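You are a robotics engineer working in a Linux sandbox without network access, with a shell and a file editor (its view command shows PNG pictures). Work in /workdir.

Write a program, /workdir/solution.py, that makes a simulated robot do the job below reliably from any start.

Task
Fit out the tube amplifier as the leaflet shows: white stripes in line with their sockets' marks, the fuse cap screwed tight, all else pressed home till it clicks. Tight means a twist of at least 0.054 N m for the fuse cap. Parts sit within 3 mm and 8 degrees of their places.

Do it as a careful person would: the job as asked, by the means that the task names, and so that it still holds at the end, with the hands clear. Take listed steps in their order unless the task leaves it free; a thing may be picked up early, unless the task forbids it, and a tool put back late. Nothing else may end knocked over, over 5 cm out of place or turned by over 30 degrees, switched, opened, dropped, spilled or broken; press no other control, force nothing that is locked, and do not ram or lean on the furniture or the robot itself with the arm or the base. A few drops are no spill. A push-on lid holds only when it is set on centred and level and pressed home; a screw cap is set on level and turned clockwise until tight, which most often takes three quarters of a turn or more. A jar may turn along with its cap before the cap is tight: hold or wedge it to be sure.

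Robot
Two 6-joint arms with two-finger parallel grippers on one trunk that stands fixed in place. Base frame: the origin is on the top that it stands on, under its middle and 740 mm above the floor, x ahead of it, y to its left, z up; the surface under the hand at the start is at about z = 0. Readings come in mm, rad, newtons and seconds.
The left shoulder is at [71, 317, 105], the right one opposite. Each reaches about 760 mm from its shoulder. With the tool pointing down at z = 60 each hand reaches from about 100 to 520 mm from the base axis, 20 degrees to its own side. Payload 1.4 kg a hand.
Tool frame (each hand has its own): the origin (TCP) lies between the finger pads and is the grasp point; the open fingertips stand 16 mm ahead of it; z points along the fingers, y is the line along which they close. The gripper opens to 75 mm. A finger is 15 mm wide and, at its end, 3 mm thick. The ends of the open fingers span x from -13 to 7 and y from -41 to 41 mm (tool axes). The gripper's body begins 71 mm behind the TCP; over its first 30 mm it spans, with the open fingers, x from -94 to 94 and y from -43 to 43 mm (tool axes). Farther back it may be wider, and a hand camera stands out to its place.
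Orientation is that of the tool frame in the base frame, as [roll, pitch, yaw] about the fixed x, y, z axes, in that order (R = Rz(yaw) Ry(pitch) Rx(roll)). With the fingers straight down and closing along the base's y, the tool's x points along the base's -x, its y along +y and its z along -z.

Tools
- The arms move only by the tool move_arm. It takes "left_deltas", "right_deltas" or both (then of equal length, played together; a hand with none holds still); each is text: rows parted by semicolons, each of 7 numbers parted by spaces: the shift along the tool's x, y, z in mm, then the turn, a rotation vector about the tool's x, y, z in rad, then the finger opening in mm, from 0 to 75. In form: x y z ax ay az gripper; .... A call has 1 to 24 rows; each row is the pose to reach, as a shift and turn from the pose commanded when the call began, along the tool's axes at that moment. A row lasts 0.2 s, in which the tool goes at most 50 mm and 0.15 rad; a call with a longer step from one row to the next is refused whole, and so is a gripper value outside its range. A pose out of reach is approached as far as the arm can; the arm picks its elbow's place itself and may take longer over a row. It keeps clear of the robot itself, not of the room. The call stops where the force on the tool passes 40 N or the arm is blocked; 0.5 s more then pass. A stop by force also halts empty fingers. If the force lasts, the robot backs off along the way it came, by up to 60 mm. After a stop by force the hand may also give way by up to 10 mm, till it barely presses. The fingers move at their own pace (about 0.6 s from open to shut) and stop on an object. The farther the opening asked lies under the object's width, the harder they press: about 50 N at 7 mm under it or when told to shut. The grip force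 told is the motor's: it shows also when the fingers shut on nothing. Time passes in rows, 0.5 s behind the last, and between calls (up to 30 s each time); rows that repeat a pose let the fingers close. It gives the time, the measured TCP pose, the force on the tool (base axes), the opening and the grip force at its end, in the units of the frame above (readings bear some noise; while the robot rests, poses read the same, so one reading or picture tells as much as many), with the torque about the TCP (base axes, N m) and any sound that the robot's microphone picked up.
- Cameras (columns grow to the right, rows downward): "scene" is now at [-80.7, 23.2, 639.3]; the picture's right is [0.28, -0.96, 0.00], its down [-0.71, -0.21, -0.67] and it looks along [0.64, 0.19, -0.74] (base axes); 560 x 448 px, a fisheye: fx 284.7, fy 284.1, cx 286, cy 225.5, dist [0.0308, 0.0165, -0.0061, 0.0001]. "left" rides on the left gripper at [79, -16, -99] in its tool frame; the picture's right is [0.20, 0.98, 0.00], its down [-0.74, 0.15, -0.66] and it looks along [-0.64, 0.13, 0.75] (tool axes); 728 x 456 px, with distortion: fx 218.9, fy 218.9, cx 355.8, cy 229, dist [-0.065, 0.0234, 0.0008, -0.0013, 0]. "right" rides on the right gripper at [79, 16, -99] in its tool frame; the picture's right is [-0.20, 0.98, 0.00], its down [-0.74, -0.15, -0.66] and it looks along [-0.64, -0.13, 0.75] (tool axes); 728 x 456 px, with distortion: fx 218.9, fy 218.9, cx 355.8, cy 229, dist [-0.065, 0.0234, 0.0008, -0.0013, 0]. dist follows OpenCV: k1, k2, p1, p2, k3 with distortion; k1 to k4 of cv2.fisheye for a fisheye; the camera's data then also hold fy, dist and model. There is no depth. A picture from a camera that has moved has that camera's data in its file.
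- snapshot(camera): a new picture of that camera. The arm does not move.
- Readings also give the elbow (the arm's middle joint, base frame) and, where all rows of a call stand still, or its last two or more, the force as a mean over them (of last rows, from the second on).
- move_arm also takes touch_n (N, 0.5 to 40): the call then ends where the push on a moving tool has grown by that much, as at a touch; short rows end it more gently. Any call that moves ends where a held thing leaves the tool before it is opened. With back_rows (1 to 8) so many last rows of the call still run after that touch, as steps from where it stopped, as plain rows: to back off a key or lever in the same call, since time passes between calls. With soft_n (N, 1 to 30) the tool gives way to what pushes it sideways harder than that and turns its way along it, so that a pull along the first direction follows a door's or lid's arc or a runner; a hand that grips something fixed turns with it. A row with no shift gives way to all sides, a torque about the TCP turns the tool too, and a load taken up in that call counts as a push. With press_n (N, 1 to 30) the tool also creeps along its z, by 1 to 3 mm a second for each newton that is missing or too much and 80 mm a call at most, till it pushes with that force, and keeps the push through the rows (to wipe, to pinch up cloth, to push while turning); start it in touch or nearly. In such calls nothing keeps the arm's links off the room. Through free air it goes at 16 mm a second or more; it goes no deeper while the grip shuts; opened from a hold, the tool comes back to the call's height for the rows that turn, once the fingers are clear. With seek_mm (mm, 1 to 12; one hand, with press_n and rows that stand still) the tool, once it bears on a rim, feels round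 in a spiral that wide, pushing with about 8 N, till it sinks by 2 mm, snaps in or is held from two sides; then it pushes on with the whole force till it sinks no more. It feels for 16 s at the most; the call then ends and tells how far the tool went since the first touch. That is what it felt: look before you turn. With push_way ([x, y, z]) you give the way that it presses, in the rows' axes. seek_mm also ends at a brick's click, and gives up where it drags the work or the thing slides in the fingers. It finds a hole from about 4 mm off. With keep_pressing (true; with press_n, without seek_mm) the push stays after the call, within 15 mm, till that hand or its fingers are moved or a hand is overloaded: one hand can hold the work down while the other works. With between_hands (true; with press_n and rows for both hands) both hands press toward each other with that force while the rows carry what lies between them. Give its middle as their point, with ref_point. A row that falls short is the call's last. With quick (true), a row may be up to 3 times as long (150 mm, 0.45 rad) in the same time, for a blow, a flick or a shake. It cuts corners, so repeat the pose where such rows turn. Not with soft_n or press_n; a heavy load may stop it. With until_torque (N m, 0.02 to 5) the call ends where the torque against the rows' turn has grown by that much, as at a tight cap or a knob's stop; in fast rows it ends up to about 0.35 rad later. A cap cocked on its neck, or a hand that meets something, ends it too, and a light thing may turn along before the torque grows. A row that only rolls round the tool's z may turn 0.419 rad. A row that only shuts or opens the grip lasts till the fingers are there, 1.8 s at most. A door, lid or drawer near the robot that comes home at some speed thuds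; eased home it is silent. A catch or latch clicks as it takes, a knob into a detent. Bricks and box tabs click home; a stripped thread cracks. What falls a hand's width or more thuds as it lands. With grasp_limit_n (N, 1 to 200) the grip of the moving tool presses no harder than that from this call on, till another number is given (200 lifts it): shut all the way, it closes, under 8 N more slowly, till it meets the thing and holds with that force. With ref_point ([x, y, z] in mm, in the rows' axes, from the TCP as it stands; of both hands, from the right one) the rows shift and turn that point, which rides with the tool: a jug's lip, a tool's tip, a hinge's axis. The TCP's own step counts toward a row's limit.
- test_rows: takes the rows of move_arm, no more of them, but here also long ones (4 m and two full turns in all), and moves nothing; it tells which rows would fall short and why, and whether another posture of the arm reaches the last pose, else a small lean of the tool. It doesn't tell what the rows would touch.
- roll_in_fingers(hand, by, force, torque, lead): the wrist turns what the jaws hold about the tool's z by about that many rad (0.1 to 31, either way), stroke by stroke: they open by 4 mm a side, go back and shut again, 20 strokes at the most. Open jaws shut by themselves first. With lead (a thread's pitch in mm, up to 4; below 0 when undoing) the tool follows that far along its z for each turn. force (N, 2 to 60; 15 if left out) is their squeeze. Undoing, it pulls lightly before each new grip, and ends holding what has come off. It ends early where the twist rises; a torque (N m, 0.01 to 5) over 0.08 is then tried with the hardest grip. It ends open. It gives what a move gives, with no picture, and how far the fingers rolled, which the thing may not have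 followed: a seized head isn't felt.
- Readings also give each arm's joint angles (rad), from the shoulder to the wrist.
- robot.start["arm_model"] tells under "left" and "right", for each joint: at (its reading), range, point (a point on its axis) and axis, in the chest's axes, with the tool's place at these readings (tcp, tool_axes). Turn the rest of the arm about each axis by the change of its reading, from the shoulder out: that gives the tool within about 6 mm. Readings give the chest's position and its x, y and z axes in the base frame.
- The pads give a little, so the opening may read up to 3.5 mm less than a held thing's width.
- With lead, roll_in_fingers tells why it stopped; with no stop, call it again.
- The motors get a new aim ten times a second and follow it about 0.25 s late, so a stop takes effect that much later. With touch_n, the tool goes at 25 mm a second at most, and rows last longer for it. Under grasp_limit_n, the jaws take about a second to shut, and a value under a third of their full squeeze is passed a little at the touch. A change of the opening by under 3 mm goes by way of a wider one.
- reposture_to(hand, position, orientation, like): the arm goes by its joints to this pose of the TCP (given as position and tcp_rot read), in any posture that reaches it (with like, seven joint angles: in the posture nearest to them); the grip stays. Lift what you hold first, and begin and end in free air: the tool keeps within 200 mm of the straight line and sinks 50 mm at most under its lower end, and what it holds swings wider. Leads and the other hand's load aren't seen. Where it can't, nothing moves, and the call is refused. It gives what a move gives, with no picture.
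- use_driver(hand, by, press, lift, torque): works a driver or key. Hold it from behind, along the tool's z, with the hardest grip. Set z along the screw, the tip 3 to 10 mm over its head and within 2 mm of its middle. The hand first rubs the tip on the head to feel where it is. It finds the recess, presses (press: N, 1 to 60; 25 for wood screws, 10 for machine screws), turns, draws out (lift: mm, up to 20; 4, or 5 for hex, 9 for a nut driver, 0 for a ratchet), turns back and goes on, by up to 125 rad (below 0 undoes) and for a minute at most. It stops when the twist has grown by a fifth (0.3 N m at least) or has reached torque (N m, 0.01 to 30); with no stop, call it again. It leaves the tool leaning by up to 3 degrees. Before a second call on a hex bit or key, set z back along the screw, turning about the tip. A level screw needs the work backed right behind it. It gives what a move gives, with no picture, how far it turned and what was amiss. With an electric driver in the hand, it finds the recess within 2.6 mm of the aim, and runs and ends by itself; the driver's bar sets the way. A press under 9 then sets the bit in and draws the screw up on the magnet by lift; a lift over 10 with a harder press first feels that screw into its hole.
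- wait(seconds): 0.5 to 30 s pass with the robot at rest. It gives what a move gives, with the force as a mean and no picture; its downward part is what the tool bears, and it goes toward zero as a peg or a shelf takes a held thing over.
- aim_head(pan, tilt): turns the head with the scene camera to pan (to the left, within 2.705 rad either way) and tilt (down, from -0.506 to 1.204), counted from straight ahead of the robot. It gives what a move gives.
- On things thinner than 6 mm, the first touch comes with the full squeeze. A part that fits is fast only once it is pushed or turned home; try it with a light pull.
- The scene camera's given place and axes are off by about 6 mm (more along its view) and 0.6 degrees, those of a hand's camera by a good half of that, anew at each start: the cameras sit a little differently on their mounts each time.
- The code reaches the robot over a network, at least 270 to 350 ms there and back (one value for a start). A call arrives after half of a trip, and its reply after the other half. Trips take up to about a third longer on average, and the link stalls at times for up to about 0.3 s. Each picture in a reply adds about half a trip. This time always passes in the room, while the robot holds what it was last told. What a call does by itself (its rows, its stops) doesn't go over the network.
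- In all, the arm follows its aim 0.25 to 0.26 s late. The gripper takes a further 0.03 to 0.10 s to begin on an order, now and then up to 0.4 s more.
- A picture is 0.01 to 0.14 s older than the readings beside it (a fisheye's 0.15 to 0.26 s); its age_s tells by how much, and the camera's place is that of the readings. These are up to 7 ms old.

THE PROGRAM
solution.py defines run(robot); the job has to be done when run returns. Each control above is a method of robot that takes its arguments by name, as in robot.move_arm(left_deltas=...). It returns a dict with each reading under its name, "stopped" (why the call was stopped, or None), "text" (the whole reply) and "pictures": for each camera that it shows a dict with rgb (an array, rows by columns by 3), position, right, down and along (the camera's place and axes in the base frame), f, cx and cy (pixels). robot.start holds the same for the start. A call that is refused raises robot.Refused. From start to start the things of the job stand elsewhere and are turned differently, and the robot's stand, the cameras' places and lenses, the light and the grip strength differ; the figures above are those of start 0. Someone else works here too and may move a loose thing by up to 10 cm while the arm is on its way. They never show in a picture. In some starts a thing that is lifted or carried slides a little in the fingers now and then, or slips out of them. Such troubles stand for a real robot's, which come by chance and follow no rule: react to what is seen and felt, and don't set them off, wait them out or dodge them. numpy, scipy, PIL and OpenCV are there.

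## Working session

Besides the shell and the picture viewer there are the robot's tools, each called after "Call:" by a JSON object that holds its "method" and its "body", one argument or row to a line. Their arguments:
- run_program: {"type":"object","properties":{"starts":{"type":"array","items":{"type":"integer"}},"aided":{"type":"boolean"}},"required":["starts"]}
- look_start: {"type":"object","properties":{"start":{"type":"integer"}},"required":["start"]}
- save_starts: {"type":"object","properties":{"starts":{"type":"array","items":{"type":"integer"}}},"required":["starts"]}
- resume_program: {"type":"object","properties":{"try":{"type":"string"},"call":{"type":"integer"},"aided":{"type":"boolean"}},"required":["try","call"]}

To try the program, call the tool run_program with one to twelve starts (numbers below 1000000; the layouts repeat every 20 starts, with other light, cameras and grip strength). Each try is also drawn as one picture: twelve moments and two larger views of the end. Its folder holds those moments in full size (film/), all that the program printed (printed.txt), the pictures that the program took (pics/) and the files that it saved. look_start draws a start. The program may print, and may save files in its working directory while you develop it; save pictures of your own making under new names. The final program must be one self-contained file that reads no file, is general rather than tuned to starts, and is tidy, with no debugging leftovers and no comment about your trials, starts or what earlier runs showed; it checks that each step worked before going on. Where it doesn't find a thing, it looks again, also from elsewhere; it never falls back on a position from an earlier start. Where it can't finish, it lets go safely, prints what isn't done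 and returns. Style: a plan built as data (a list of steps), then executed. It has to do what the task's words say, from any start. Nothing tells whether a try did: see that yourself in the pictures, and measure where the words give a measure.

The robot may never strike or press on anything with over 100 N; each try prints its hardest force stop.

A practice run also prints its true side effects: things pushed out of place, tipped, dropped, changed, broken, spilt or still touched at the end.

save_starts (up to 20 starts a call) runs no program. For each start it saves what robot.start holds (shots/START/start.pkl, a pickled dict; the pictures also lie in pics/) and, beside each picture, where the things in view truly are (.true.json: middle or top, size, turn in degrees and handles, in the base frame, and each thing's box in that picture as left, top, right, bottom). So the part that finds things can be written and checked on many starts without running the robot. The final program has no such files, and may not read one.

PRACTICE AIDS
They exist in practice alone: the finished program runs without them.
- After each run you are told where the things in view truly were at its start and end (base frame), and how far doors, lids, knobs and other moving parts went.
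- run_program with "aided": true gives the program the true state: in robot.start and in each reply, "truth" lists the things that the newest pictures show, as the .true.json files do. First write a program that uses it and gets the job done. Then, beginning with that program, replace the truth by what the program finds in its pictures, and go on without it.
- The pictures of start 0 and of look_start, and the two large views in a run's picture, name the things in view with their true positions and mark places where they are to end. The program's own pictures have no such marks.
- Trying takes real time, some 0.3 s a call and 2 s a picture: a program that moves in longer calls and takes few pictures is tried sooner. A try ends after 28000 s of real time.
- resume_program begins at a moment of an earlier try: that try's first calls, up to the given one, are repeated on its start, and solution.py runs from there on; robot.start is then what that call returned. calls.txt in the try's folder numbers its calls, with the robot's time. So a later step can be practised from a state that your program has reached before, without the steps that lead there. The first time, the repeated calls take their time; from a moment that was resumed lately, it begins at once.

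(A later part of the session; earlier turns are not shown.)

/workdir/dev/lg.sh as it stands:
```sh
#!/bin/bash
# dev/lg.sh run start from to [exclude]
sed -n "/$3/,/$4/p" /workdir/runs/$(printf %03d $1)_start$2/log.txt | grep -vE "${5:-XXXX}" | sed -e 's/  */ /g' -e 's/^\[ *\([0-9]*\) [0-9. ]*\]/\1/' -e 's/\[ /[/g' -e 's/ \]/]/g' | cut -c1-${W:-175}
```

Call:
{"method": "run_program", "body": {
  "starts": [28,29,30,31,32,33,34,35,36,37,38,39],
  "aided": true
}}

```text
start 28: the program ran to its end; ended at 1117 s after 514 calls; force stops 0; side effects: none; picture: runs/019_start28/film.png
truly, at the start (base frame, mm): amplifier chassis middle [309.0, 158.0, 54.0], turned -92.0 degrees; glass fuse middle [217.0, 584.0, 24.0], turned -93.0 degrees; pilot bulb middle [211.0, 464.0, 22.0], turned -93.0 degrees; fuse cap middle [214.0, 524.0, 20.0], turned -93.0 degrees; pilot dome middle [208.0, 404.0, 27.0], turned -93.0 degrees; round control knob middle [213.0, -171.0, 18.0], turned -96.0 degrees; round control knob middle [205.0, -251.0, 18.0], turned -96.0 degrees; small tube middle [286.0, 560.0, 38.0], turned -93.0 degrees; small tube middle [282.0, 490.0, 38.0], turned -93.0 degrees; small tube middle [279.0, 421.0, 38.0], turned -93.0 degrees; tube shield middle [356.0, 557.0, 38.0], turned -93.0 degrees; tube shield middle [352.0, 487.0, 38.0], turned -93.0 degrees; tube shield middle [349.0, 417.0, 38.0], turned -93.0 degrees; rectifier tube middle [302.0, -135.0, 54.0], turned -61.0 degrees; can capacitor middle [296.0, -194.0, 54.0], turned -146.0 degrees; output tube middle [291.0, -249.0, 64.0], turned -121.0 degrees
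truly, at the end (base frame, mm): amplifier chassis middle [309.0, 158.0, 54.0], turned -92.0 degrees; fuse cap middle [251.0, 270.0, 72.0], turned -67.0 degrees; pilot dome middle [249.0, 205.0, 65.0], turned -152.0 degrees; round control knob middle [247.0, 140.0, 59.0], turned -42.0 degrees; round control knob middle [245.0, 80.0, 59.0], turned -111.0 degrees; tube shield middle [303.0, 274.0, 76.0], turned -124.0 degrees; tube shield middle [301.0, 222.0, 76.0], turned 168.0 degrees; tube shield middle [299.0, 170.0, 76.0], turned -162.0 degrees; rectifier tube middle [363.0, 187.0, 91.0], turned -92.0 degrees; can capacitor middle [362.0, 127.0, 91.0], turned -92.0 degrees; output tube middle [303.0, 114.0, 101.0], turned -88.0 degrees; output tube middle [293.0, 51.0, 101.0], turned -90.0 degrees; amplifier parts board middle [312.0, 489.0, 10.0], turned -93.0 degrees; amplifier parts board middle [294.0, -219.0, 11.0], turned -96.0 degrees; toaster browning dial middle [80.0, 832.0, 38.0], turned to 100.0 degrees (shut 0.0, open 250.0)
truly, parts that move: toaster browning dial turns from 0 (shut) to 250 (open) degrees: 100 at the start, 100 to 100 on the way, 100 at the end
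The amplifier is fitted out.
ended at 514 1116.5

start 29: the program ran to its end; ended at 975 s after 470 calls; force stops 0; side effects: none; picture: runs/019_start29/film.png
truly, at the start (base frame, mm): amplifier chassis middle [309.0, 174.0, 54.0], turned -107.0 degrees; glass fuse middle [208.0, 575.0, 24.0], turned -90.0 degrees; pilot bulb middle [209.0, 455.0, 22.0], turned -90.0 degrees; fuse cap middle [209.0, 515.0, 20.0], turned -90.0 degrees; pilot dome middle [210.0, 395.0, 27.0], turned -90.0 degrees; round control knob middle [226.0, -178.0, 18.0], turned -96.0 degrees; round control knob middle [217.0, -258.0, 18.0], turned -96.0 degrees; small tube middle [278.0, 556.0, 38.0], turned -90.0 degrees; small tube middle [279.0, 486.0, 38.0], turned -90.0 degrees; small tube middle [280.0, 416.0, 38.0], turned -90.0 degrees; tube shield middle [348.0, 557.0, 38.0], turned -90.0 degrees; tube shield middle [349.0, 487.0, 38.0], turned -90.0 degrees; tube shield middle [350.0, 417.0, 38.0], turned -90.0 degrees; rectifier tube middle [315.0, -142.0, 54.0], turned -61.0 degrees; can capacitor middle [309.0, -202.0, 54.0], turned -146.0 degrees; output tube middle [303.0, -257.0, 64.0], turned -121.0 degrees
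truly, at the end (base frame, mm): amplifier chassis middle [309.0, 174.0, 54.0], turned -107.0 degrees; fuse cap middle [283.0, 297.0, 72.0], turned -59.0 degrees; pilot dome middle [264.0, 235.0, 65.0], turned 174.0 degrees; round control knob middle [245.0, 172.0, 59.0], turned -37.0 degrees; round control knob middle [227.0, 115.0, 59.0], turned -97.0 degrees; tube shield middle [333.0, 286.0, 76.0], turned -147.0 degrees; tube shield middle [318.0, 237.0, 76.0], turned -88.0 degrees; tube shield middle [302.0, 187.0, 76.0], turned -128.0 degrees; rectifier tube middle [368.0, 187.0, 91.0], turned -107.0 degrees; can capacitor middle [352.0, 129.0, 92.0], turned -108.0 degrees; output tube middle [292.0, 132.0, 101.0], turned -107.0 degrees; output tube middle [265.0, 74.0, 101.0], turned -107.0 degrees; amplifier parts board middle [309.0, 486.0, 10.0], turned -90.0 degrees; amplifier parts board middle [306.0, -227.0, 11.0], turned -96.0 degrees; toaster browning dial middle [80.0, 832.0, 38.0], turned to 100.0 degrees (shut 0.0, open 250.0)
truly, parts that move: toaster browning dial turns from 0 (shut) to 250 (open) degrees: 100 at the start, 100 to 100 on the way, 100 at the end
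The amplifier is fitted out.
ended at 470 974.6

start 30: the program ran to its end; ended at 1078 s after 502 calls; force stops 0; side effects: none; picture: runs/019_start30/film.png
truly, at the start (base frame, mm): amplifier chassis middle [275.0, 168.0, 54.0], turned -105.0 degrees; glass fuse middle [210.0, 580.0, 24.0], turned -90.0 degrees; pilot bulb middle [210.0, 460.0, 22.0], turned -90.0 degrees; fuse cap middle [210.0, 520.0, 20.0], turned -90.0 degrees; pilot dome middle [210.0, 400.0, 27.0], turned -90.0 degrees; round control knob middle [214.0, -216.0, 18.0], turned -89.0 degrees; round control knob middle [215.0, -296.0, 18.0], turned -89.0 degrees; small tube middle [280.0, 560.0, 38.0], turned -90.0 degrees; small tube middle [280.0, 490.0, 38.0], turned -90.0 degrees; small tube middle [280.0, 420.0, 38.0], turned -90.0 degrees; tube shield middle [350.0, 560.0, 38.0], turned -90.0 degrees; tube shield middle [350.0, 490.0, 38.0], turned -90.0 degrees; tube shield middle [350.0, 420.0, 38.0], turned -90.0 degrees; rectifier tube middle [299.0, -170.0, 54.0], turned -54.0 degrees; can capacitor middle [299.0, -230.0, 54.0], turned -139.0 degrees; output tube middle [300.0, -285.0, 64.0], turned -114.0 degrees
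truly, at the end (base frame, mm): amplifier chassis middle [275.0, 168.0, 54.0], turned -105.0 degrees; fuse cap middle [246.0, 290.0, 72.0], turned -69.0 degrees; pilot dome middle [228.0, 227.0, 65.0], turned -136.0 degrees; round control knob middle [211.0, 165.0, 59.0], turned -45.0 degrees; round control knob middle [195.0, 107.0, 59.0], turned -95.0 degrees; tube shield middle [296.0, 281.0, 76.0], turned -146.0 degrees; tube shield middle [282.0, 231.0, 76.0], turned -135.0 degrees; tube shield middle [268.0, 181.0, 76.0], turned -126.0 degrees; rectifier tube middle [334.0, 183.0, 91.0], turned -105.0 degrees; can capacitor middle [319.0, 125.0, 91.0], turned -106.0 degrees; output tube middle [259.0, 125.0, 101.0], turned -106.0 degrees; output tube middle [235.0, 67.0, 101.0], turned -105.0 degrees; amplifier parts board middle [310.0, 490.0, 10.0], turned -90.0 degrees; amplifier parts board middle [300.0, -254.0, 11.0], turned -89.0 degrees; toaster browning dial middle [80.0, 832.0, 38.0], turned to 100.0 degrees (shut 0.0, open 250.0)
truly, parts that move: toaster browning dial turns from 0 (shut) to 250 (open) degrees: 100 at the start, 100 to 100 on the way, 100 at the end
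The amplifier is fitted out.
ended at 502 1078.0

start 31: the program ran to its end; ended at 1035 s after 483 calls; force stops 0; side effects: none; picture: runs/019_start31/film.png
truly, at the start (base frame, mm): amplifier chassis middle [289.0, 183.0, 54.0], turned -95.0 degrees; glass fuse middle [208.0, 568.0, 24.0], turned -87.0 degrees; pilot bulb middle [214.0, 449.0, 22.0], turned -87.0 degrees; fuse cap middle [211.0, 509.0, 20.0], turned -87.0 degrees; pilot dome middle [217.0, 389.0, 27.0], turned -87.0 degrees; round control knob middle [219.0, -185.0, 18.0], turned -85.0 degrees; round control knob middle [226.0, -264.0, 18.0], turned -85.0 degrees; small tube middle [279.0, 552.0, 38.0], turned -87.0 degrees; small tube middle [283.0, 482.0, 38.0], turned -87.0 degrees; small tube middle [286.0, 412.0, 38.0], turned -87.0 degrees; tube shield middle [349.0, 555.0, 38.0], turned -87.0 degrees; tube shield middle [352.0, 485.0, 38.0], turned -87.0 degrees; tube shield middle [356.0, 415.0, 38.0], turned -87.0 degrees; rectifier tube middle [299.0, -132.0, 54.0], turned -50.0 degrees; can capacitor middle [305.0, -192.0, 54.0], turned -135.0 degrees; output tube middle [310.0, -246.0, 64.0], turned -110.0 degrees
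truly, at the end (base frame, mm): amplifier chassis middle [289.0, 183.0, 54.0], turned -95.0 degrees; fuse cap middle [237.0, 297.0, 72.0], turned -63.0 degrees; pilot dome middle [232.0, 233.0, 65.0], turned -135.0 degrees; round control knob middle [227.0, 168.0, 59.0], turned -44.0 degrees; round control knob middle [222.0, 108.0, 59.0], turned -104.0 degrees; tube shield middle [288.0, 298.0, 76.0], turned -134.0 degrees; tube shield middle [284.0, 246.0, 76.0], turned 175.0 degrees; tube shield middle [280.0, 195.0, 76.0], turned -155.0 degrees; rectifier tube middle [344.0, 209.0, 91.0], turned -94.0 degrees; can capacitor middle [341.0, 149.0, 91.0], turned -95.0 degrees; output tube middle [281.0, 138.0, 101.0], turned -94.0 degrees; output tube middle [268.0, 76.0, 101.0], turned -93.0 degrees; amplifier parts board middle [312.0, 483.0, 10.0], turned -87.0 degrees; amplifier parts board middle [307.0, -217.0, 11.0], turned -85.0 degrees; toaster browning dial middle [80.0, 832.0, 38.0], turned to 100.0 degrees (shut 0.0, open 250.0)
truly, parts that move: toaster browning dial turns from 0 (shut) to 250 (open) degrees: 100 at the start, 100 to 100 on the way, 100 at the end
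The amplifier is fitted out.
ended at 483 1034.7

start 32: the program ran to its end; ended at 1010 s after 479 calls; force stops 0; side effects: none; picture: runs/019_start32/film.png
truly, at the start (base frame, mm): amplifier chassis middle [329.0, 180.0, 54.0], turned -79.0 degrees; glass fuse middle [260.0, 580.0, 24.0], turned -90.0 degrees; pilot bulb middle [260.0, 460.0, 22.0], turned -90.0 degrees; fuse cap middle [260.0, 520.0, 20.0], turned -90.0 degrees; pilot dome middle [260.0, 400.0, 27.0], turned -90.0 degrees; round control knob middle [271.0, -212.0, 18.0], turned -86.0 degrees; round control knob middle [276.0, -292.0, 18.0], turned -86.0 degrees; small tube middle [330.0, 560.0, 38.0], turned -90.0 degrees; small tube middle [330.0, 490.0, 38.0], turned -90.0 degrees; small tube middle [330.0, 420.0, 38.0], turned -90.0 degrees; tube shield middle [400.0, 560.0, 38.0], turned -90.0 degrees; tube shield middle [400.0, 490.0, 38.0], turned -90.0 degrees; tube shield middle [400.0, 420.0, 38.0], turned -90.0 degrees; rectifier tube middle [353.0, -162.0, 54.0], turned -51.0 degrees; can capacitor middle [357.0, -222.0, 54.0], turned -136.0 degrees; output tube middle [360.0, -276.0, 64.0], turned -111.0 degrees
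truly, at the end (base frame, mm): amplifier chassis middle [329.0, 180.0, 54.0], turned -79.0 degrees; fuse cap middle [249.0, 277.0, 72.0], turned -68.0 degrees; pilot dome middle [261.0, 213.0, 65.0], turned -140.0 degrees; round control knob middle [273.0, 149.0, 59.0], turned -49.0 degrees; round control knob middle [284.0, 90.0, 59.0], turned -109.0 degrees; tube shield middle [298.0, 291.0, 76.0], turned -129.0 degrees; tube shield middle [308.0, 240.0, 76.0], turned -179.0 degrees; tube shield middle [318.0, 189.0, 76.0], turned -130.0 degrees; rectifier tube middle [376.0, 219.0, 91.0], turned -79.0 degrees; can capacitor middle [388.0, 160.0, 91.0], turned -80.0 degrees; output tube middle [334.0, 135.0, 101.0], turned -80.0 degrees; output tube middle [338.0, 71.0, 101.0], turned -79.0 degrees; amplifier parts board middle [360.0, 490.0, 10.0], turned -90.0 degrees; amplifier parts board middle [358.0, -246.0, 11.0], turned -86.0 degrees; toaster browning dial middle [130.0, 832.0, 38.0], turned to 100.0 degrees (shut 0.0, open 250.0)
truly, parts that move: toaster browning dial turns from 0 (shut) to 250 (open) degrees: 100 at the start, 100 to 100 on the way, 100 at the end
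The amplifier is fitted out.
ended at 479 1009.7

start 33: the program ran to its end; ended at 1073 s after 521 calls; force stops 0; side effects: none; picture: runs/019_start33/film.png
truly, at the start (base frame, mm): amplifier chassis middle [344.0, 152.0, 54.0], turned -88.0 degrees; glass fuse middle [260.0, 530.0, 24.0], turned -90.0 degrees; pilot bulb middle [260.0, 410.0, 22.0], turned -90.0 degrees; fuse cap middle [260.0, 470.0, 20.0], turned -90.0 degrees; pilot dome middle [260.0, 350.0, 27.0], turned -90.0 degrees; round control knob middle [261.0, -252.0, 18.0], turned -92.0 degrees; round control knob middle [258.0, -332.0, 18.0], turned -92.0 degrees; small tube middle [330.0, 510.0, 38.0], turned -90.0 degrees; small tube middle [330.0, 440.0, 38.0], turned -90.0 degrees; small tube middle [330.0, 370.0, 38.0], turned -90.0 degrees; tube shield middle [400.0, 510.0, 38.0], turned -90.0 degrees; tube shield middle [400.0, 440.0, 38.0], turned -90.0 degrees; tube shield middle [400.0, 370.0, 38.0], turned -90.0 degrees; rectifier tube middle [347.0, -209.0, 54.0], turned -57.0 degrees; can capacitor middle [345.0, -269.0, 54.0], turned -142.0 degrees; output tube middle [343.0, -324.0, 64.0], turned -117.0 degrees
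truly, at the end (base frame, mm): amplifier chassis middle [344.0, 152.0, 54.0], turned -88.0 degrees; fuse cap middle [278.0, 260.0, 72.0], turned -76.0 degrees; pilot dome middle [281.0, 195.0, 65.0], turned -128.0 degrees; round control knob middle [284.0, 130.0, 59.0], turned -38.0 degrees; round control knob middle [286.0, 70.0, 59.0], turned -58.0 degrees; tube shield middle [329.0, 267.0, 76.0], turned -128.0 degrees; tube shield middle [331.0, 215.0, 76.0], turned -168.0 degrees; tube shield middle [333.0, 163.0, 76.0], turned -128.0 degrees; rectifier tube middle [396.0, 184.0, 91.0], turned -88.0 degrees; can capacitor middle [399.0, 125.0, 91.0], turned -88.0 degrees; output tube middle [342.0, 107.0, 101.0], turned -88.0 degrees; output tube middle [336.0, 44.0, 101.0], turned -87.0 degrees; amplifier parts board middle [360.0, 440.0, 10.0], turned -90.0 degrees; amplifier parts board middle [344.0, -294.0, 11.0], turned -92.0 degrees; toaster cancel button middle [70.0, 785.0, 38.0], slid to -0.0 (shut 0.0, open 2.0)
truly, parts that move: toaster cancel button slides from 0 (shut) to 2 (open) mm: -0 at the start, -0 to -0 on the way, -0 at the end
The amplifier is fitted out.
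ended at 521 1073.1

start 34: the program ran to its end; ended at 1049 s after 510 calls; force stops 0; side effects: none; picture: runs/019_start34/film.png
truly, at the start (base frame, mm): amplifier chassis middle [349.0, 157.0, 54.0], turned -106.0 degrees; glass fuse middle [260.0, 580.0, 24.0], turned -90.0 degrees; fuse cap middle [260.0, 520.0, 20.0], turned -90.0 degrees; pilot dome middle [260.0, 400.0, 27.0], turned -90.0 degrees; round control knob middle [260.0, -200.0, 18.0], turned -98.0 degrees; round control knob middle [248.0, -280.0, 18.0], turned -98.0 degrees; small tube middle [330.0, 560.0, 38.0], turned -90.0 degrees; small tube middle [330.0, 490.0, 38.0], turned -90.0 degrees; small tube middle [330.0, 420.0, 38.0], turned -90.0 degrees; tube shield middle [400.0, 560.0, 38.0], turned -90.0 degrees; tube shield middle [400.0, 490.0, 38.0], turned -90.0 degrees; tube shield middle [400.0, 420.0, 38.0], turned -90.0 degrees; rectifier tube middle [350.0, -168.0, 54.0], turned -63.0 degrees; can capacitor middle [342.0, -228.0, 54.0], turned -148.0 degrees; output tube middle [334.0, -282.0, 64.0], turned -123.0 degrees; output tube middle [325.0, -336.0, 64.0], turned -38.0 degrees
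truly, at the end (base frame, mm): amplifier chassis middle [349.0, 157.0, 54.0], turned -106.0 degrees; fuse cap middle [321.0, 280.0, 72.0], turned -66.0 degrees; pilot dome middle [303.0, 217.0, 65.0], turned -126.0 degrees; round control knob middle [285.0, 155.0, 59.0], turned -67.0 degrees; round control knob middle [268.0, 97.0, 59.0], turned -106.0 degrees; tube shield middle [371.0, 271.0, 76.0], turned -146.0 degrees; tube shield middle [357.0, 221.0, 76.0], turned -136.0 degrees; tube shield middle [342.0, 171.0, 76.0], turned -137.0 degrees; rectifier tube middle [408.0, 172.0, 91.0], turned -105.0 degrees; can capacitor middle [393.0, 113.0, 91.0], turned -106.0 degrees; output tube middle [333.0, 115.0, 101.0], turned -106.0 degrees; output tube middle [308.0, 57.0, 101.0], turned -107.0 degrees; amplifier parts board middle [360.0, 490.0, 10.0], turned -90.0 degrees; amplifier parts board middle [338.0, -252.0, 11.0], turned -98.0 degrees; toaster browning dial middle [130.0, 832.0, 38.0], turned to 100.0 degrees (shut 0.0, open 250.0); toaster cancel button middle [70.0, 835.0, 38.0], slid to -0.0 (shut 0.0, open 2.0)
truly, parts that move: toaster browning dial turns from 0 (shut) to 250 (open) degrees: 100 at the start, 100 to 100 on the way, 100 at the end; toaster cancel button slides from 0 (shut) to 2 (open) mm: -0 at the start, -0 to -0 on the way, -0 at the end
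The amplifier is fitted out.
ended at 510 1049.2

start 35: the program ran to its end; ended at 1032 s after 510 calls; force stops 0; side effects: none; picture: runs/019_start35/film.png
truly, at the start (base frame, mm): amplifier chassis middle [321.0, 179.0, 54.0], turned -93.0 degrees; glass fuse middle [260.0, 580.0, 24.0], turned -90.0 degrees; fuse cap middle [260.0, 520.0, 20.0], turned -90.0 degrees; pilot dome middle [260.0, 400.0, 27.0], turned -90.0 degrees; round control knob middle [270.0, -199.0, 18.0], turned -88.0 degrees; round control knob middle [273.0, -279.0, 18.0], turned -88.0 degrees; small tube middle [330.0, 560.0, 38.0], turned -90.0 degrees; small tube middle [330.0, 490.0, 38.0], turned -90.0 degrees; small tube middle [330.0, 420.0, 38.0], turned -90.0 degrees; tube shield middle [400.0, 560.0, 38.0], turned -90.0 degrees; tube shield middle [400.0, 490.0, 38.0], turned -90.0 degrees; tube shield middle [400.0, 420.0, 38.0], turned -90.0 degrees; rectifier tube middle [354.0, -152.0, 54.0], turned -53.0 degrees; can capacitor middle [356.0, -212.0, 54.0], turned -138.0 degrees; output tube middle [357.0, -267.0, 64.0], turned -113.0 degrees; output tube middle [359.0, -322.0, 64.0], turned -28.0 degrees
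truly, at the end (base frame, mm): amplifier chassis middle [321.0, 179.0, 54.0], turned -93.0 degrees; fuse cap middle [265.0, 292.0, 72.0], turned -62.0 degrees; pilot dome middle [262.0, 227.0, 65.0], turned -133.0 degrees; round control knob middle [259.0, 162.0, 59.0], turned -53.0 degrees; round control knob middle [256.0, 102.0, 59.0], turned -103.0 degrees; tube shield middle [316.0, 295.0, 76.0], turned -132.0 degrees; tube shield middle [314.0, 243.0, 76.0], turned 177.0 degrees; tube shield middle [311.0, 191.0, 76.0], turned -153.0 degrees; rectifier tube middle [375.0, 207.0, 91.0], turned -92.0 degrees; can capacitor middle [374.0, 147.0, 91.0], turned -93.0 degrees; output tube middle [315.0, 135.0, 101.0], turned -93.0 degrees; output tube middle [304.0, 72.0, 101.0], turned -93.0 degrees; amplifier parts board middle [360.0, 490.0, 10.0], turned -90.0 degrees; amplifier parts board middle [357.0, -237.0, 11.0], turned -88.0 degrees; toaster browning dial middle [130.0, 832.0, 38.0], turned to 100.0 degrees (shut 0.0, open 250.0); toaster cancel button middle [70.0, 835.0, 38.0], slid to -0.0 (shut 0.0, open 2.0)
truly, parts that move: toaster browning dial turns from 0 (shut) to 250 (open) degrees: 100 at the start, 100 to 100 on the way, 100 at the end; toaster cancel button slides from 0 (shut) to 2 (open) mm: -0 at the start, -0 to -0 on the way, -0 at the end
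The amplifier is fitted out.
ended at 510 1031.5

start 36: the program ran to its end; ended at 1082 s after 513 calls; force stops 0; side effects: none; picture: runs/019_start36/film.png
truly, at the start (base frame, mm): amplifier chassis middle [348.0, 158.0, 54.0], turned -107.0 degrees; glass fuse middle [260.0, 580.0, 24.0], turned -90.0 degrees; pilot bulb middle [260.0, 460.0, 22.0], turned -90.0 degrees; fuse cap middle [260.0, 520.0, 20.0], turned -90.0 degrees; pilot dome middle [260.0, 400.0, 27.0], turned -90.0 degrees; round control knob middle [262.0, -189.0, 18.0], turned -87.0 degrees; round control knob middle [266.0, -269.0, 18.0], turned -87.0 degrees; small tube middle [330.0, 560.0, 38.0], turned -90.0 degrees; small tube middle [330.0, 490.0, 38.0], turned -90.0 degrees; small tube middle [330.0, 420.0, 38.0], turned -90.0 degrees; tube shield middle [400.0, 560.0, 38.0], turned -90.0 degrees; tube shield middle [400.0, 490.0, 38.0], turned -90.0 degrees; tube shield middle [400.0, 420.0, 38.0], turned -90.0 degrees; rectifier tube middle [344.0, -140.0, 54.0], turned -52.0 degrees; can capacitor middle [347.0, -200.0, 54.0], turned -137.0 degrees; output tube middle [350.0, -255.0, 64.0], turned -112.0 degrees
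truly, at the end (base frame, mm): amplifier chassis middle [348.0, 158.0, 54.0], turned -107.0 degrees; fuse cap middle [321.0, 281.0, 72.0], turned -77.0 degrees; pilot dome middle [302.0, 218.0, 65.0], turned -137.0 degrees; round control knob middle [283.0, 156.0, 59.0], turned -47.0 degrees; round control knob middle [266.0, 99.0, 59.0], turned -107.0 degrees; tube shield middle [371.0, 271.0, 76.0], turned -145.0 degrees; tube shield middle [356.0, 221.0, 76.0], turned -137.0 degrees; tube shield middle [341.0, 171.0, 76.0], turned -127.0 degrees; rectifier tube middle [407.0, 171.0, 91.0], turned -106.0 degrees; can capacitor middle [391.0, 114.0, 91.0], turned -107.0 degrees; output tube middle [331.0, 116.0, 101.0], turned -107.0 degrees; output tube middle [305.0, 58.0, 101.0], turned -107.0 degrees; amplifier parts board middle [360.0, 490.0, 10.0], turned -90.0 degrees; amplifier parts board middle [349.0, -225.0, 11.0], turned -87.0 degrees; toaster browning dial middle [130.0, 832.0, 38.0], turned to 100.0 degrees (shut 0.0, open 250.0); toaster cancel button middle [70.0, 835.0, 38.0], slid to -0.0 (shut 0.0, open 2.0)
truly, parts that move: toaster browning dial turns from 0 (shut) to 250 (open) degrees: 100 at the start, 100 to 100 on the way, 100 at the end; toaster cancel button slides from 0 (shut) to 2 (open) mm: -0 at the start, -0 to -0 on the way, -0 at the end
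The amplifier is fitted out.
ended at 513 1082.1

start 37: the program ran to its end; ended at 1016 s after 500 calls; force stops 0; side effects: none; picture: runs/019_start37/film.png
truly, at the start (base frame, mm): amplifier chassis middle [301.0, 163.0, 54.0], turned -114.0 degrees; glass fuse middle [202.0, 574.0, 24.0], turned -87.0 degrees; pilot bulb middle [209.0, 454.0, 22.0], turned -87.0 degrees; fuse cap middle [206.0, 514.0, 20.0], turned -87.0 degrees; pilot dome middle [212.0, 394.0, 27.0], turned -87.0 degrees; round control knob middle [216.0, -217.0, 18.0], turned -91.0 degrees; round control knob middle [214.0, -297.0, 18.0], turned -91.0 degrees; small tube middle [273.0, 558.0, 38.0], turned -87.0 degrees; small tube middle [277.0, 488.0, 38.0], turned -87.0 degrees; small tube middle [281.0, 418.0, 38.0], turned -87.0 degrees; tube shield middle [343.0, 562.0, 38.0], turned -87.0 degrees; tube shield middle [347.0, 492.0, 38.0], turned -87.0 degrees; tube shield middle [351.0, 422.0, 38.0], turned -87.0 degrees; rectifier tube middle [302.0, -174.0, 54.0], turned -56.0 degrees; can capacitor middle [301.0, -234.0, 54.0], turned -141.0 degrees; output tube middle [299.0, -289.0, 64.0], turned -117.0 degrees
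truly, at the end (base frame, mm): amplifier chassis middle [301.0, 163.0, 54.0], turned -114.0 degrees; fuse cap middle [291.0, 288.0, 72.0], turned -65.0 degrees; pilot dome middle [264.0, 229.0, 65.0], turned -134.0 degrees; round control knob middle [237.0, 170.0, 59.0], turned -55.0 degrees; round control knob middle [213.0, 115.0, 59.0], turned -104.0 degrees; tube shield middle [339.0, 272.0, 76.0], turned -84.0 degrees; tube shield middle [318.0, 224.0, 76.0], turned -94.0 degrees; tube shield middle [297.0, 177.0, 76.0], turned -134.0 degrees; rectifier tube middle [362.0, 169.0, 91.0], turned -114.0 degrees; can capacitor middle [338.0, 114.0, 91.0], turned -114.0 degrees; output tube middle [279.0, 123.0, 101.0], turned -116.0 degrees; output tube middle [246.0, 69.0, 101.0], turned -113.0 degrees; amplifier parts board middle [307.0, 490.0, 10.0], turned -87.0 degrees; amplifier parts board middle [300.0, -259.0, 11.0], turned -91.0 degrees; toaster browning dial middle [80.0, 832.0, 38.0], turned to 100.0 degrees (shut 0.0, open 250.0)
truly, parts that move: toaster browning dial turns from 0 (shut) to 250 (open) degrees: 100 at the start, 100 to 100 on the way, 100 at the end
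The amplifier is fitted out.
ended at 500 1015.8

start 38: the program ran to its end; ended at 1078 s after 508 calls; force stops 0; side effects: none; picture: runs/019_start38/film.png
truly, at the start (base frame, mm): amplifier chassis middle [324.0, 183.0, 54.0], turned -110.0 degrees; glass fuse middle [210.0, 580.0, 24.0], turned -90.0 degrees; pilot bulb middle [210.0, 460.0, 22.0], turned -90.0 degrees; fuse cap middle [210.0, 520.0, 20.0], turned -90.0 degrees; pilot dome middle [210.0, 400.0, 27.0], turned -90.0 degrees; round control knob middle [219.0, -173.0, 18.0], turned -98.0 degrees; round control knob middle [207.0, -252.0, 18.0], turned -98.0 degrees; small tube middle [280.0, 560.0, 38.0], turned -90.0 degrees; small tube middle [280.0, 490.0, 38.0], turned -90.0 degrees; small tube middle [280.0, 420.0, 38.0], turned -90.0 degrees; tube shield middle [350.0, 560.0, 38.0], turned -90.0 degrees; tube shield middle [350.0, 490.0, 38.0], turned -90.0 degrees; tube shield middle [350.0, 420.0, 38.0], turned -90.0 degrees; rectifier tube middle [309.0, -140.0, 54.0], turned -63.0 degrees; can capacitor middle [301.0, -199.0, 54.0], turned -148.0 degrees; output tube middle [293.0, -254.0, 64.0], turned -123.0 degrees
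truly, at the end (base frame, mm): amplifier chassis middle [324.0, 183.0, 54.0], turned -110.0 degrees; fuse cap middle [304.0, 307.0, 72.0], turned -74.0 degrees; pilot dome middle [282.0, 246.0, 65.0], turned -129.0 degrees; round control knob middle [260.0, 185.0, 59.0], turned -40.0 degrees; round control knob middle [240.0, 128.0, 59.0], turned -100.0 degrees; tube shield middle [354.0, 295.0, 76.0], turned -89.0 degrees; tube shield middle [336.0, 246.0, 76.0], turned -150.0 degrees; tube shield middle [318.0, 197.0, 76.0], turned -130.0 degrees; rectifier tube middle [384.0, 193.0, 91.0], turned -110.0 degrees; can capacitor middle [365.0, 136.0, 91.0], turned -110.0 degrees; output tube middle [305.0, 142.0, 101.0], turned -109.0 degrees; output tube middle [276.0, 85.0, 101.0], turned -110.0 degrees; amplifier parts board middle [310.0, 490.0, 10.0], turned -90.0 degrees; amplifier parts board middle [297.0, -224.0, 11.0], turned -98.0 degrees; toaster browning dial middle [80.0, 832.0, 38.0], turned to 100.0 degrees (shut 0.0, open 250.0); toaster cancel button middle [20.0, 835.0, 38.0], slid to -0.0 (shut 0.0, open 2.0)
truly, parts that move: toaster browning dial turns from 0 (shut) to 250 (open) degrees: 100 at the start, 100 to 100 on the way, 100 at the end; toaster cancel button slides from 0 (shut) to 2 (open) mm: -0 at the start, -0 to -0 on the way, -0 at the end
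The amplifier is fitted out.
ended at 508 1077.9

start 39: the program ran to its end; ended at 1072 s after 509 calls; force stops 0; side effects: none; picture: runs/019_start39/film.png
truly, at the start (base frame, mm): amplifier chassis middle [367.0, 157.0, 54.0], turned -76.0 degrees; glass fuse middle [260.0, 580.0, 24.0], turned -90.0 degrees; fuse cap middle [260.0, 520.0, 20.0], turned -90.0 degrees; pilot dome middle [260.0, 400.0, 27.0], turned -90.0 degrees; round control knob middle [278.0, -183.0, 18.0], turned -90.0 degrees; round control knob middle [279.0, -263.0, 18.0], turned -90.0 degrees; small tube middle [330.0, 560.0, 38.0], turned -90.0 degrees; small tube middle [330.0, 490.0, 38.0], turned -90.0 degrees; small tube middle [330.0, 420.0, 38.0], turned -90.0 degrees; tube shield middle [400.0, 560.0, 38.0], turned -90.0 degrees; tube shield middle [400.0, 490.0, 38.0], turned -90.0 degrees; tube shield middle [400.0, 420.0, 38.0], turned -90.0 degrees; rectifier tube middle [363.0, -138.0, 54.0], turned -55.0 degrees; can capacitor middle [363.0, -198.0, 54.0], turned -140.0 degrees; output tube middle [364.0, -253.0, 64.0], turned -115.0 degrees; output tube middle [364.0, -308.0, 64.0], turned -30.0 degrees
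truly, at the end (base frame, mm): amplifier chassis middle [367.0, 157.0, 54.0], turned -76.0 degrees; fuse cap middle [281.0, 249.0, 72.0], turned -69.0 degrees; pilot dome middle [297.0, 186.0, 65.0], turned -146.0 degrees; round control knob middle [313.0, 123.0, 59.0], turned -46.0 degrees; round control knob middle [327.0, 64.0, 59.0], turned -115.0 degrees; tube shield middle [329.0, 266.0, 76.0], turned -165.0 degrees; tube shield middle [342.0, 216.0, 76.0], turned -176.0 degrees; tube shield middle [354.0, 165.0, 76.0], turned -137.0 degrees; rectifier tube middle [411.0, 199.0, 91.0], turned -76.0 degrees; can capacitor middle [426.0, 141.0, 91.0], turned -76.0 degrees; output tube middle [374.0, 112.0, 101.0], turned -76.0 degrees; output tube middle [382.0, 49.0, 101.0], turned -76.0 degrees; amplifier parts board middle [360.0, 490.0, 10.0], turned -90.0 degrees; amplifier parts board middle [364.0, -223.0, 11.0], turned -90.0 degrees; toaster browning dial middle [130.0, 832.0, 38.0], turned to 100.0 degrees (shut 0.0, open 250.0); toaster cancel button middle [70.0, 835.0, 38.0], slid to -0.0 (shut 0.0, open 2.0)
truly, parts that move: toaster browning dial turns from 0 (shut) to 250 (open) degrees: 100 at the start, 100 to 100 on the way, 100 at the end; toaster cancel button slides from 0 (shut) to 2 (open) mm: -0 at the start, -0 to -0 on the way, -0 at the end
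The amplifier is fitted out.
ended at 509 1072.2
```

```bash
cd /workdir; python3 dev/stats.py 19 trouble; python3 dev/stats.py 19 hold;  python3 dev/stats.py 19 sink
```

```text
19_28 [ 514 1116.5] END cpu 38
19_29 [  55  109.3]    FIND dome True [  0.26 -59.41   8.  ]
19_29 [ 470  974.6] END cpu 31
19_30 [ 502 1078.0] END cpu 29
19_31 [ 483 1034.7] END cpu 29
19_32 [ 479 1009.7] END cpu 30
19_33 [ 521 1073.1] END cpu 30
19_34 [ 510 1049.2] END cpu 37
19_35 [ 510 1031.5] END cpu 29
19_36 [ 513 1082.1] END cpu 28
19_37 [ 500 1015.8] END cpu 32
19_38 [ 508 1077.9] END cpu 40
19_39 [  64  126.3]    FIND dome True [ 29.16 -97.94   8.  ]
19_39 [ 509 1072.2] END cpu 33
19_28 small tube 3 [ 300  630.7 | truth small tube minus mine [-2.07 -0.06 -3.  ] tilt 0/0.1 yaw -54/-50
19_28 small tube 3 [ 302  634.1 | truth small tube minus mine [-1.52  0.39 -2.82] tilt 0/0.2 yaw -54/-50
19_28 output tube 2 [ 501 1083.0 | truth output tube minus mine [-0.67  0.73 -9.02] tilt 1/0.9 yaw 4/0
19_31 fuse cap [  96  199.6 | truth fuse cap minus mine [-2.3  -0.56  0.23] tilt 0/0.1 yaw 31/30
19_31 shield 3 [ 356  737.6 | truth tube shield minus mine [-2.56 -0.43 -0.08] tilt 1/0.3 yaw -39/-40
19_31 shield 3 [ 358  741.0 | truth tube shield minus mine [-2.33  0.29 -0.33] tilt 2/0.4 yaw -39/-40
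19_31 shield 3 [ 361  748.6 | truth tube shield minus mine [-2.3  -0.52 -0.52] tilt 1/0.4 yaw -39/-40
19_33 small tube 3 [ 298  590.7 | truth small tube minus mine [-2.87  0.28 -0.58] tilt 1/0.3 yaw -38/-40
19_35 shield 3 [ 381  740.4 | truth tube shield minus mine [-2.39  0.64 -0.46] tilt 0/0.1 yaw -39/-39
19_36 fuse cap [  96  197.5 | truth fuse cap minus mine [-2.26 -0.61 -0.28] tilt 1/0.4 yaw 30/30
19_36 knob 1 [ 193  384.6 | truth round control knob minus mine [-2.54 -0.2   1.03] tilt 0/0.9 yaw 60/60
19_36 shield 1 [ 313  640.6 | truth tube shield minus mine [-2.28 -0.18 -0.09] tilt 0/1.3 yaw -20/-20
19_36 shield 2 [ 345  709.1 | truth tube shield minus mine [-2.22 -0.12 -0.13] tilt 0/0.1 yaw -30/-30
19_36 shield 3 [ 371  761.7 | truth tube shield minus mine [-2.49 -0.72 -0.57] tilt 0/1.4 yaw -39/-40
19_36 shield 3 [ 376  771.6 | truth tube shield minus mine [-2.25 -0.56  0.07] tilt 0/1.1 yaw -40/-40
19_36 shield 3 [ 387  794.0 | truth tube shield minus mine [-2.34 -0.65 -0.41] tilt 3/1.8 yaw -38/-40
19_37 knob 1 [ 195  368.1 | truth round control knob minus mine [-2.59  0.27  1.11] tilt 1/0.6 yaw 59/60
19_39 shield 2 [ 345  697.6 | truth tube shield minus mine [-2.36  0.56 -0.49] tilt 0/1.9 yaw -99/-100
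bulb 27 mean [-0.97 -0.3  -0.15  0.21  0.44] sd [0.49 0.46 0.32 0.48 0.5 ] max [1.84 1.12 0.84 1.   1.  ]
fuse 29 mean [-1.1  -0.21 -0.02 -0.09  0.17] sd [0.71 0.36 0.56 0.36 0.91] max [1.98 0.95 1.41 0.9  3.  ]
dome 39 mean [-0.87 -0.17 -0.25 -0.03 -0.08] sd [0.51 0.52 0.44 0.38 0.53] max [1.74 1.29 1.12 0.9  1.  ]
fuse cap 39 mean [-1.02 -0.05 -0.18  0.05  0.28] sd [0.83 0.37 0.36 0.51 0.45] max [2.3  1.03 0.84 1.   1.  ]
knob 63 mean [-1.23  0.01  0.24  0.2  -0.05] sd [0.48 0.51 0.5  0.52 0.52] max [2.59 1.48 1.19 0.9  1.  ]
small tube 83 mean [-0.86  0.01  0.06 -0.11  0.08] sd [0.63 0.42 0.67 0.38 1.11] max [2.87 0.89 3.   0.8  5.  ]
shield 155 mean [-0.93 -0.11 -0.2   0.02  0.18] sd [0.8  0.52 0.46 0.74 1.25] max [2.56 1.83 1.82 2.1  8.  ]
rectifier 30 mean [-0.66 -0.65 -0.21 -0.02  0.2 ] sd [0.5  0.55 0.38 0.39 0.4 ] max [1.42 1.69 1.13 0.8  1.  ]
capacitor 37 mean [-0.36  0.18  0.52 -0.17  0.08] sd [0.38 0.56 0.27 0.65 0.43] max [1.09 1.12 1.13 1.4  1.  ]
output tube 66 mean [-0.73  0.09  0.02  0.1   0.24] sd [0.49 0.43 1.18 0.75 0.95] max [1.96 1.15 9.02 1.8  4.  ]
bulb + + + + + + + + + + + +
fuse + + + + + + + + + + + +
dome + + + + + + + + + + + +
knob + + + + + + + + + + + + + + + + + + + + + + + +
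small tube + + + + + + + + + + + + + + + + + + + + + + + + + + + + + + + + + + + +
shield 19_28 + + + + + + + + + + + + + + + + + 19_33 + + + + + + + + + 19_36 + + + + + + + + + 19_39 +
rectifier + + + + + + + + + + + +
output tube + + + + + + + + + + + + + + + + + + + + + + + +
```

```bash
cd /workdir && W=200 dev/lg.sh 19 28 "TAKE output tube 2" "END" "approach"; echo; W=200 dev/lg.sh 19 28 "TAKE small tube 3" "TAKE shield 1" "approach|sight"
```

```text
490 TAKE output tube 2
490 travel right [269. -264. 144.] heading 30 lean 25
493 sight right right tray fresh support 0.79 n 354 [-0.39 0.38 0.26 -0.38 -0.31 -0.06]
493 fit_part output tube 2 support 0.68 n 459 [0.71 0.29 0.16 0.15 0.01 0.]
495 sight right right tray support 0.78 n 296 [-0.32 0.94 -0.43 0.08 0.08 -0.15]
495 fit_part output tube 2 support 0.59 n 465 [0.61 0.33 -0.03 -0.16 0.26 -0.]
497 shut: width 37.7 force 26.5
498 sight right right tray support 0.79 n 301 [-0.25 -0.01 -0.26 -0.08 -0.05 0.01]
499 INSERT output tube 2
499 travel right [306. 115. 147.] heading 59 lean 25
501 sight right chassis fresh support 0.62 n 1331 [0.19 1.91 0.05 0.26 0.51 -0.32]
501 fit_part output tube 2 support 0.26 n 396 [0.28 -1.48 0.62 -1.22 0.29 0.]
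501 fit_part output tube 2 support 0.58 n 405 [-0.62 0.12 -8.27 0.45 0.21 0.]
501 stripe None seen from 52
501 hold step [0. 0. 0. 0. 0. 0.] foot [-2.69 -2.87 25.03] | truth output tube minus mine [-0.67 0.73 -9.02] tilt 1/0.9 yaw 4/0
505 sight right chassis support 0.64 n 1281 [0.29 -1.12 -0.05 -0.03 0.1 0.24]
505 fit_part output tube 2 support 0.27 n 396 [-0.64 0.1 0.51 -0.34 0.61 -0.]
505 fit_part output tube 2 support 0.60 n 407 [-0.86 -0.23 -8.19 0.23 0.31 -0.]
505 stripe 2.8 seen from 52
505 hold step [-0.86 -0.23 -8.19 0.23 0.31 -0.] foot [-0.61 -0.67 6.38] | truth output tube minus mine [-0.12 0.85 -0.38] tilt 0/0.5 yaw 4/0
506 rows 5 foot [-0.76 -0.5 6.2 0.32 0.23 -0.17] F [-0.6, -0.4, -1.1] Tz 0.05 w 37.2
507 rows 14 foot [0.02 -1.75 1.88 -0.41 -0.12 -0.47] F [-1.3, -2.4, 0.0] Tz -0.05 w 37.2
508 <move_arm> None | heard: snap
508 rows 14 foot [0.31 -1.89 0.14 -0.03 -0.23 -0.27] F [-2.6, -2.9, 0.2] Tz -0.07 w 37.3
508 SINK output tube 2 True
508 LEAVE output tube 2
512 sight right chassis support 0.64 n 1528 [-0.26 0.81 0.4 0.1 -0.17 -0.16]
512 fit_part output tube 2 support 0.52 n 458 [-0.44 0.26 -0.15 0.21 0.31 0.]
512 travel right [213. -458. 190.] heading -46 lean 10
514 END cpu 38

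286 TAKE small tube 3
286 travel left [273. 558. 93.] heading 48 lean 15
289 fit_part small tube 3 support 0.65 n 234 [0.24 0.23 -0.01 0.47 -0.33 0.]
291 fit_part small tube 3 support 0.59 n 236 [0.1 0.19 -0.33 0.16 0.12 -0.]
292 shut: width 19.5 force 16.4
294 INSERT small tube 3
294 travel left [302. 279. 115.] heading -1 lean 15
296 fit_part small tube 3 support 0.48 n 128 [-0.37 -0.31 -0.23 0.23 -0.06 0.]
296 fit_part small tube 3 support 0.50 n 124 [-0.87 -1.21 1.16 0.96 -0.72 0.01]
296 hold step [0. 0. 0. 0. 0. 0.] foot [0.07 -1.02 30.01] | truth small tube minus mine [-1.08 0.66 -0.51] tilt 0/0.2 yaw -52/-50
300 fit_part small tube 3 support 0.31 n 125 [-0.07 0.19 0.05 -0.04 0.03 -0.]
300 fit_part small tube 3 support 0.40 n 155 [-4.46 -6.01 -1.7 -4.47 3.58 -0.04]
300 hold step [0. 0. 0. 0. 0. 0.] foot [1.1 -0.45 11.5] | truth small tube minus mine [-2.07 -0.06 -3.] tilt 0/0.1 yaw -54/-50
302 fit_part small tube 3 support 0.27 n 126 [-0.28 0.13 0.05 -0.09 0.12 -0.]
302 fit_part small tube 3 support 0.45 n 152 [-3.3 -5.77 -1.2 -3.44 2.36 -0.01]
302 hold step [0. 0. 0. 0. 0. 0.] foot [-0.53 0.21 12.32] | truth small tube minus mine [-1.52 0.39 -2.82] tilt 0/0.2 yaw -54/-50
303 rows 5 foot [0.72 0.03 6.49 0.16 0.22 -49.73] F [-0.6, 0.3, 0.4] Tz 0.02 w 19.5
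304 rows 5 foot [0.41 -0.08 4.1 0.21 0.12 -49.84] F [0.1, 0.5, 3.1] Tz -0.04 w 19.5
305 <move_arm> None | heard: snap
305 rows 5 foot [0.23 0.49 3.19 0.19 0.04 -49.63] F [-0.1, -0.5, 3.3] Tz 0.0 w 19.5
305 SINK small tube 3 True
305 LEAVE small tube 3
309 fit_part small tube 3 support 0.57 n 174 [-0.05 0.01 0.24 -0.17 -0.27 -0.]
309 TAKE shield 1
```

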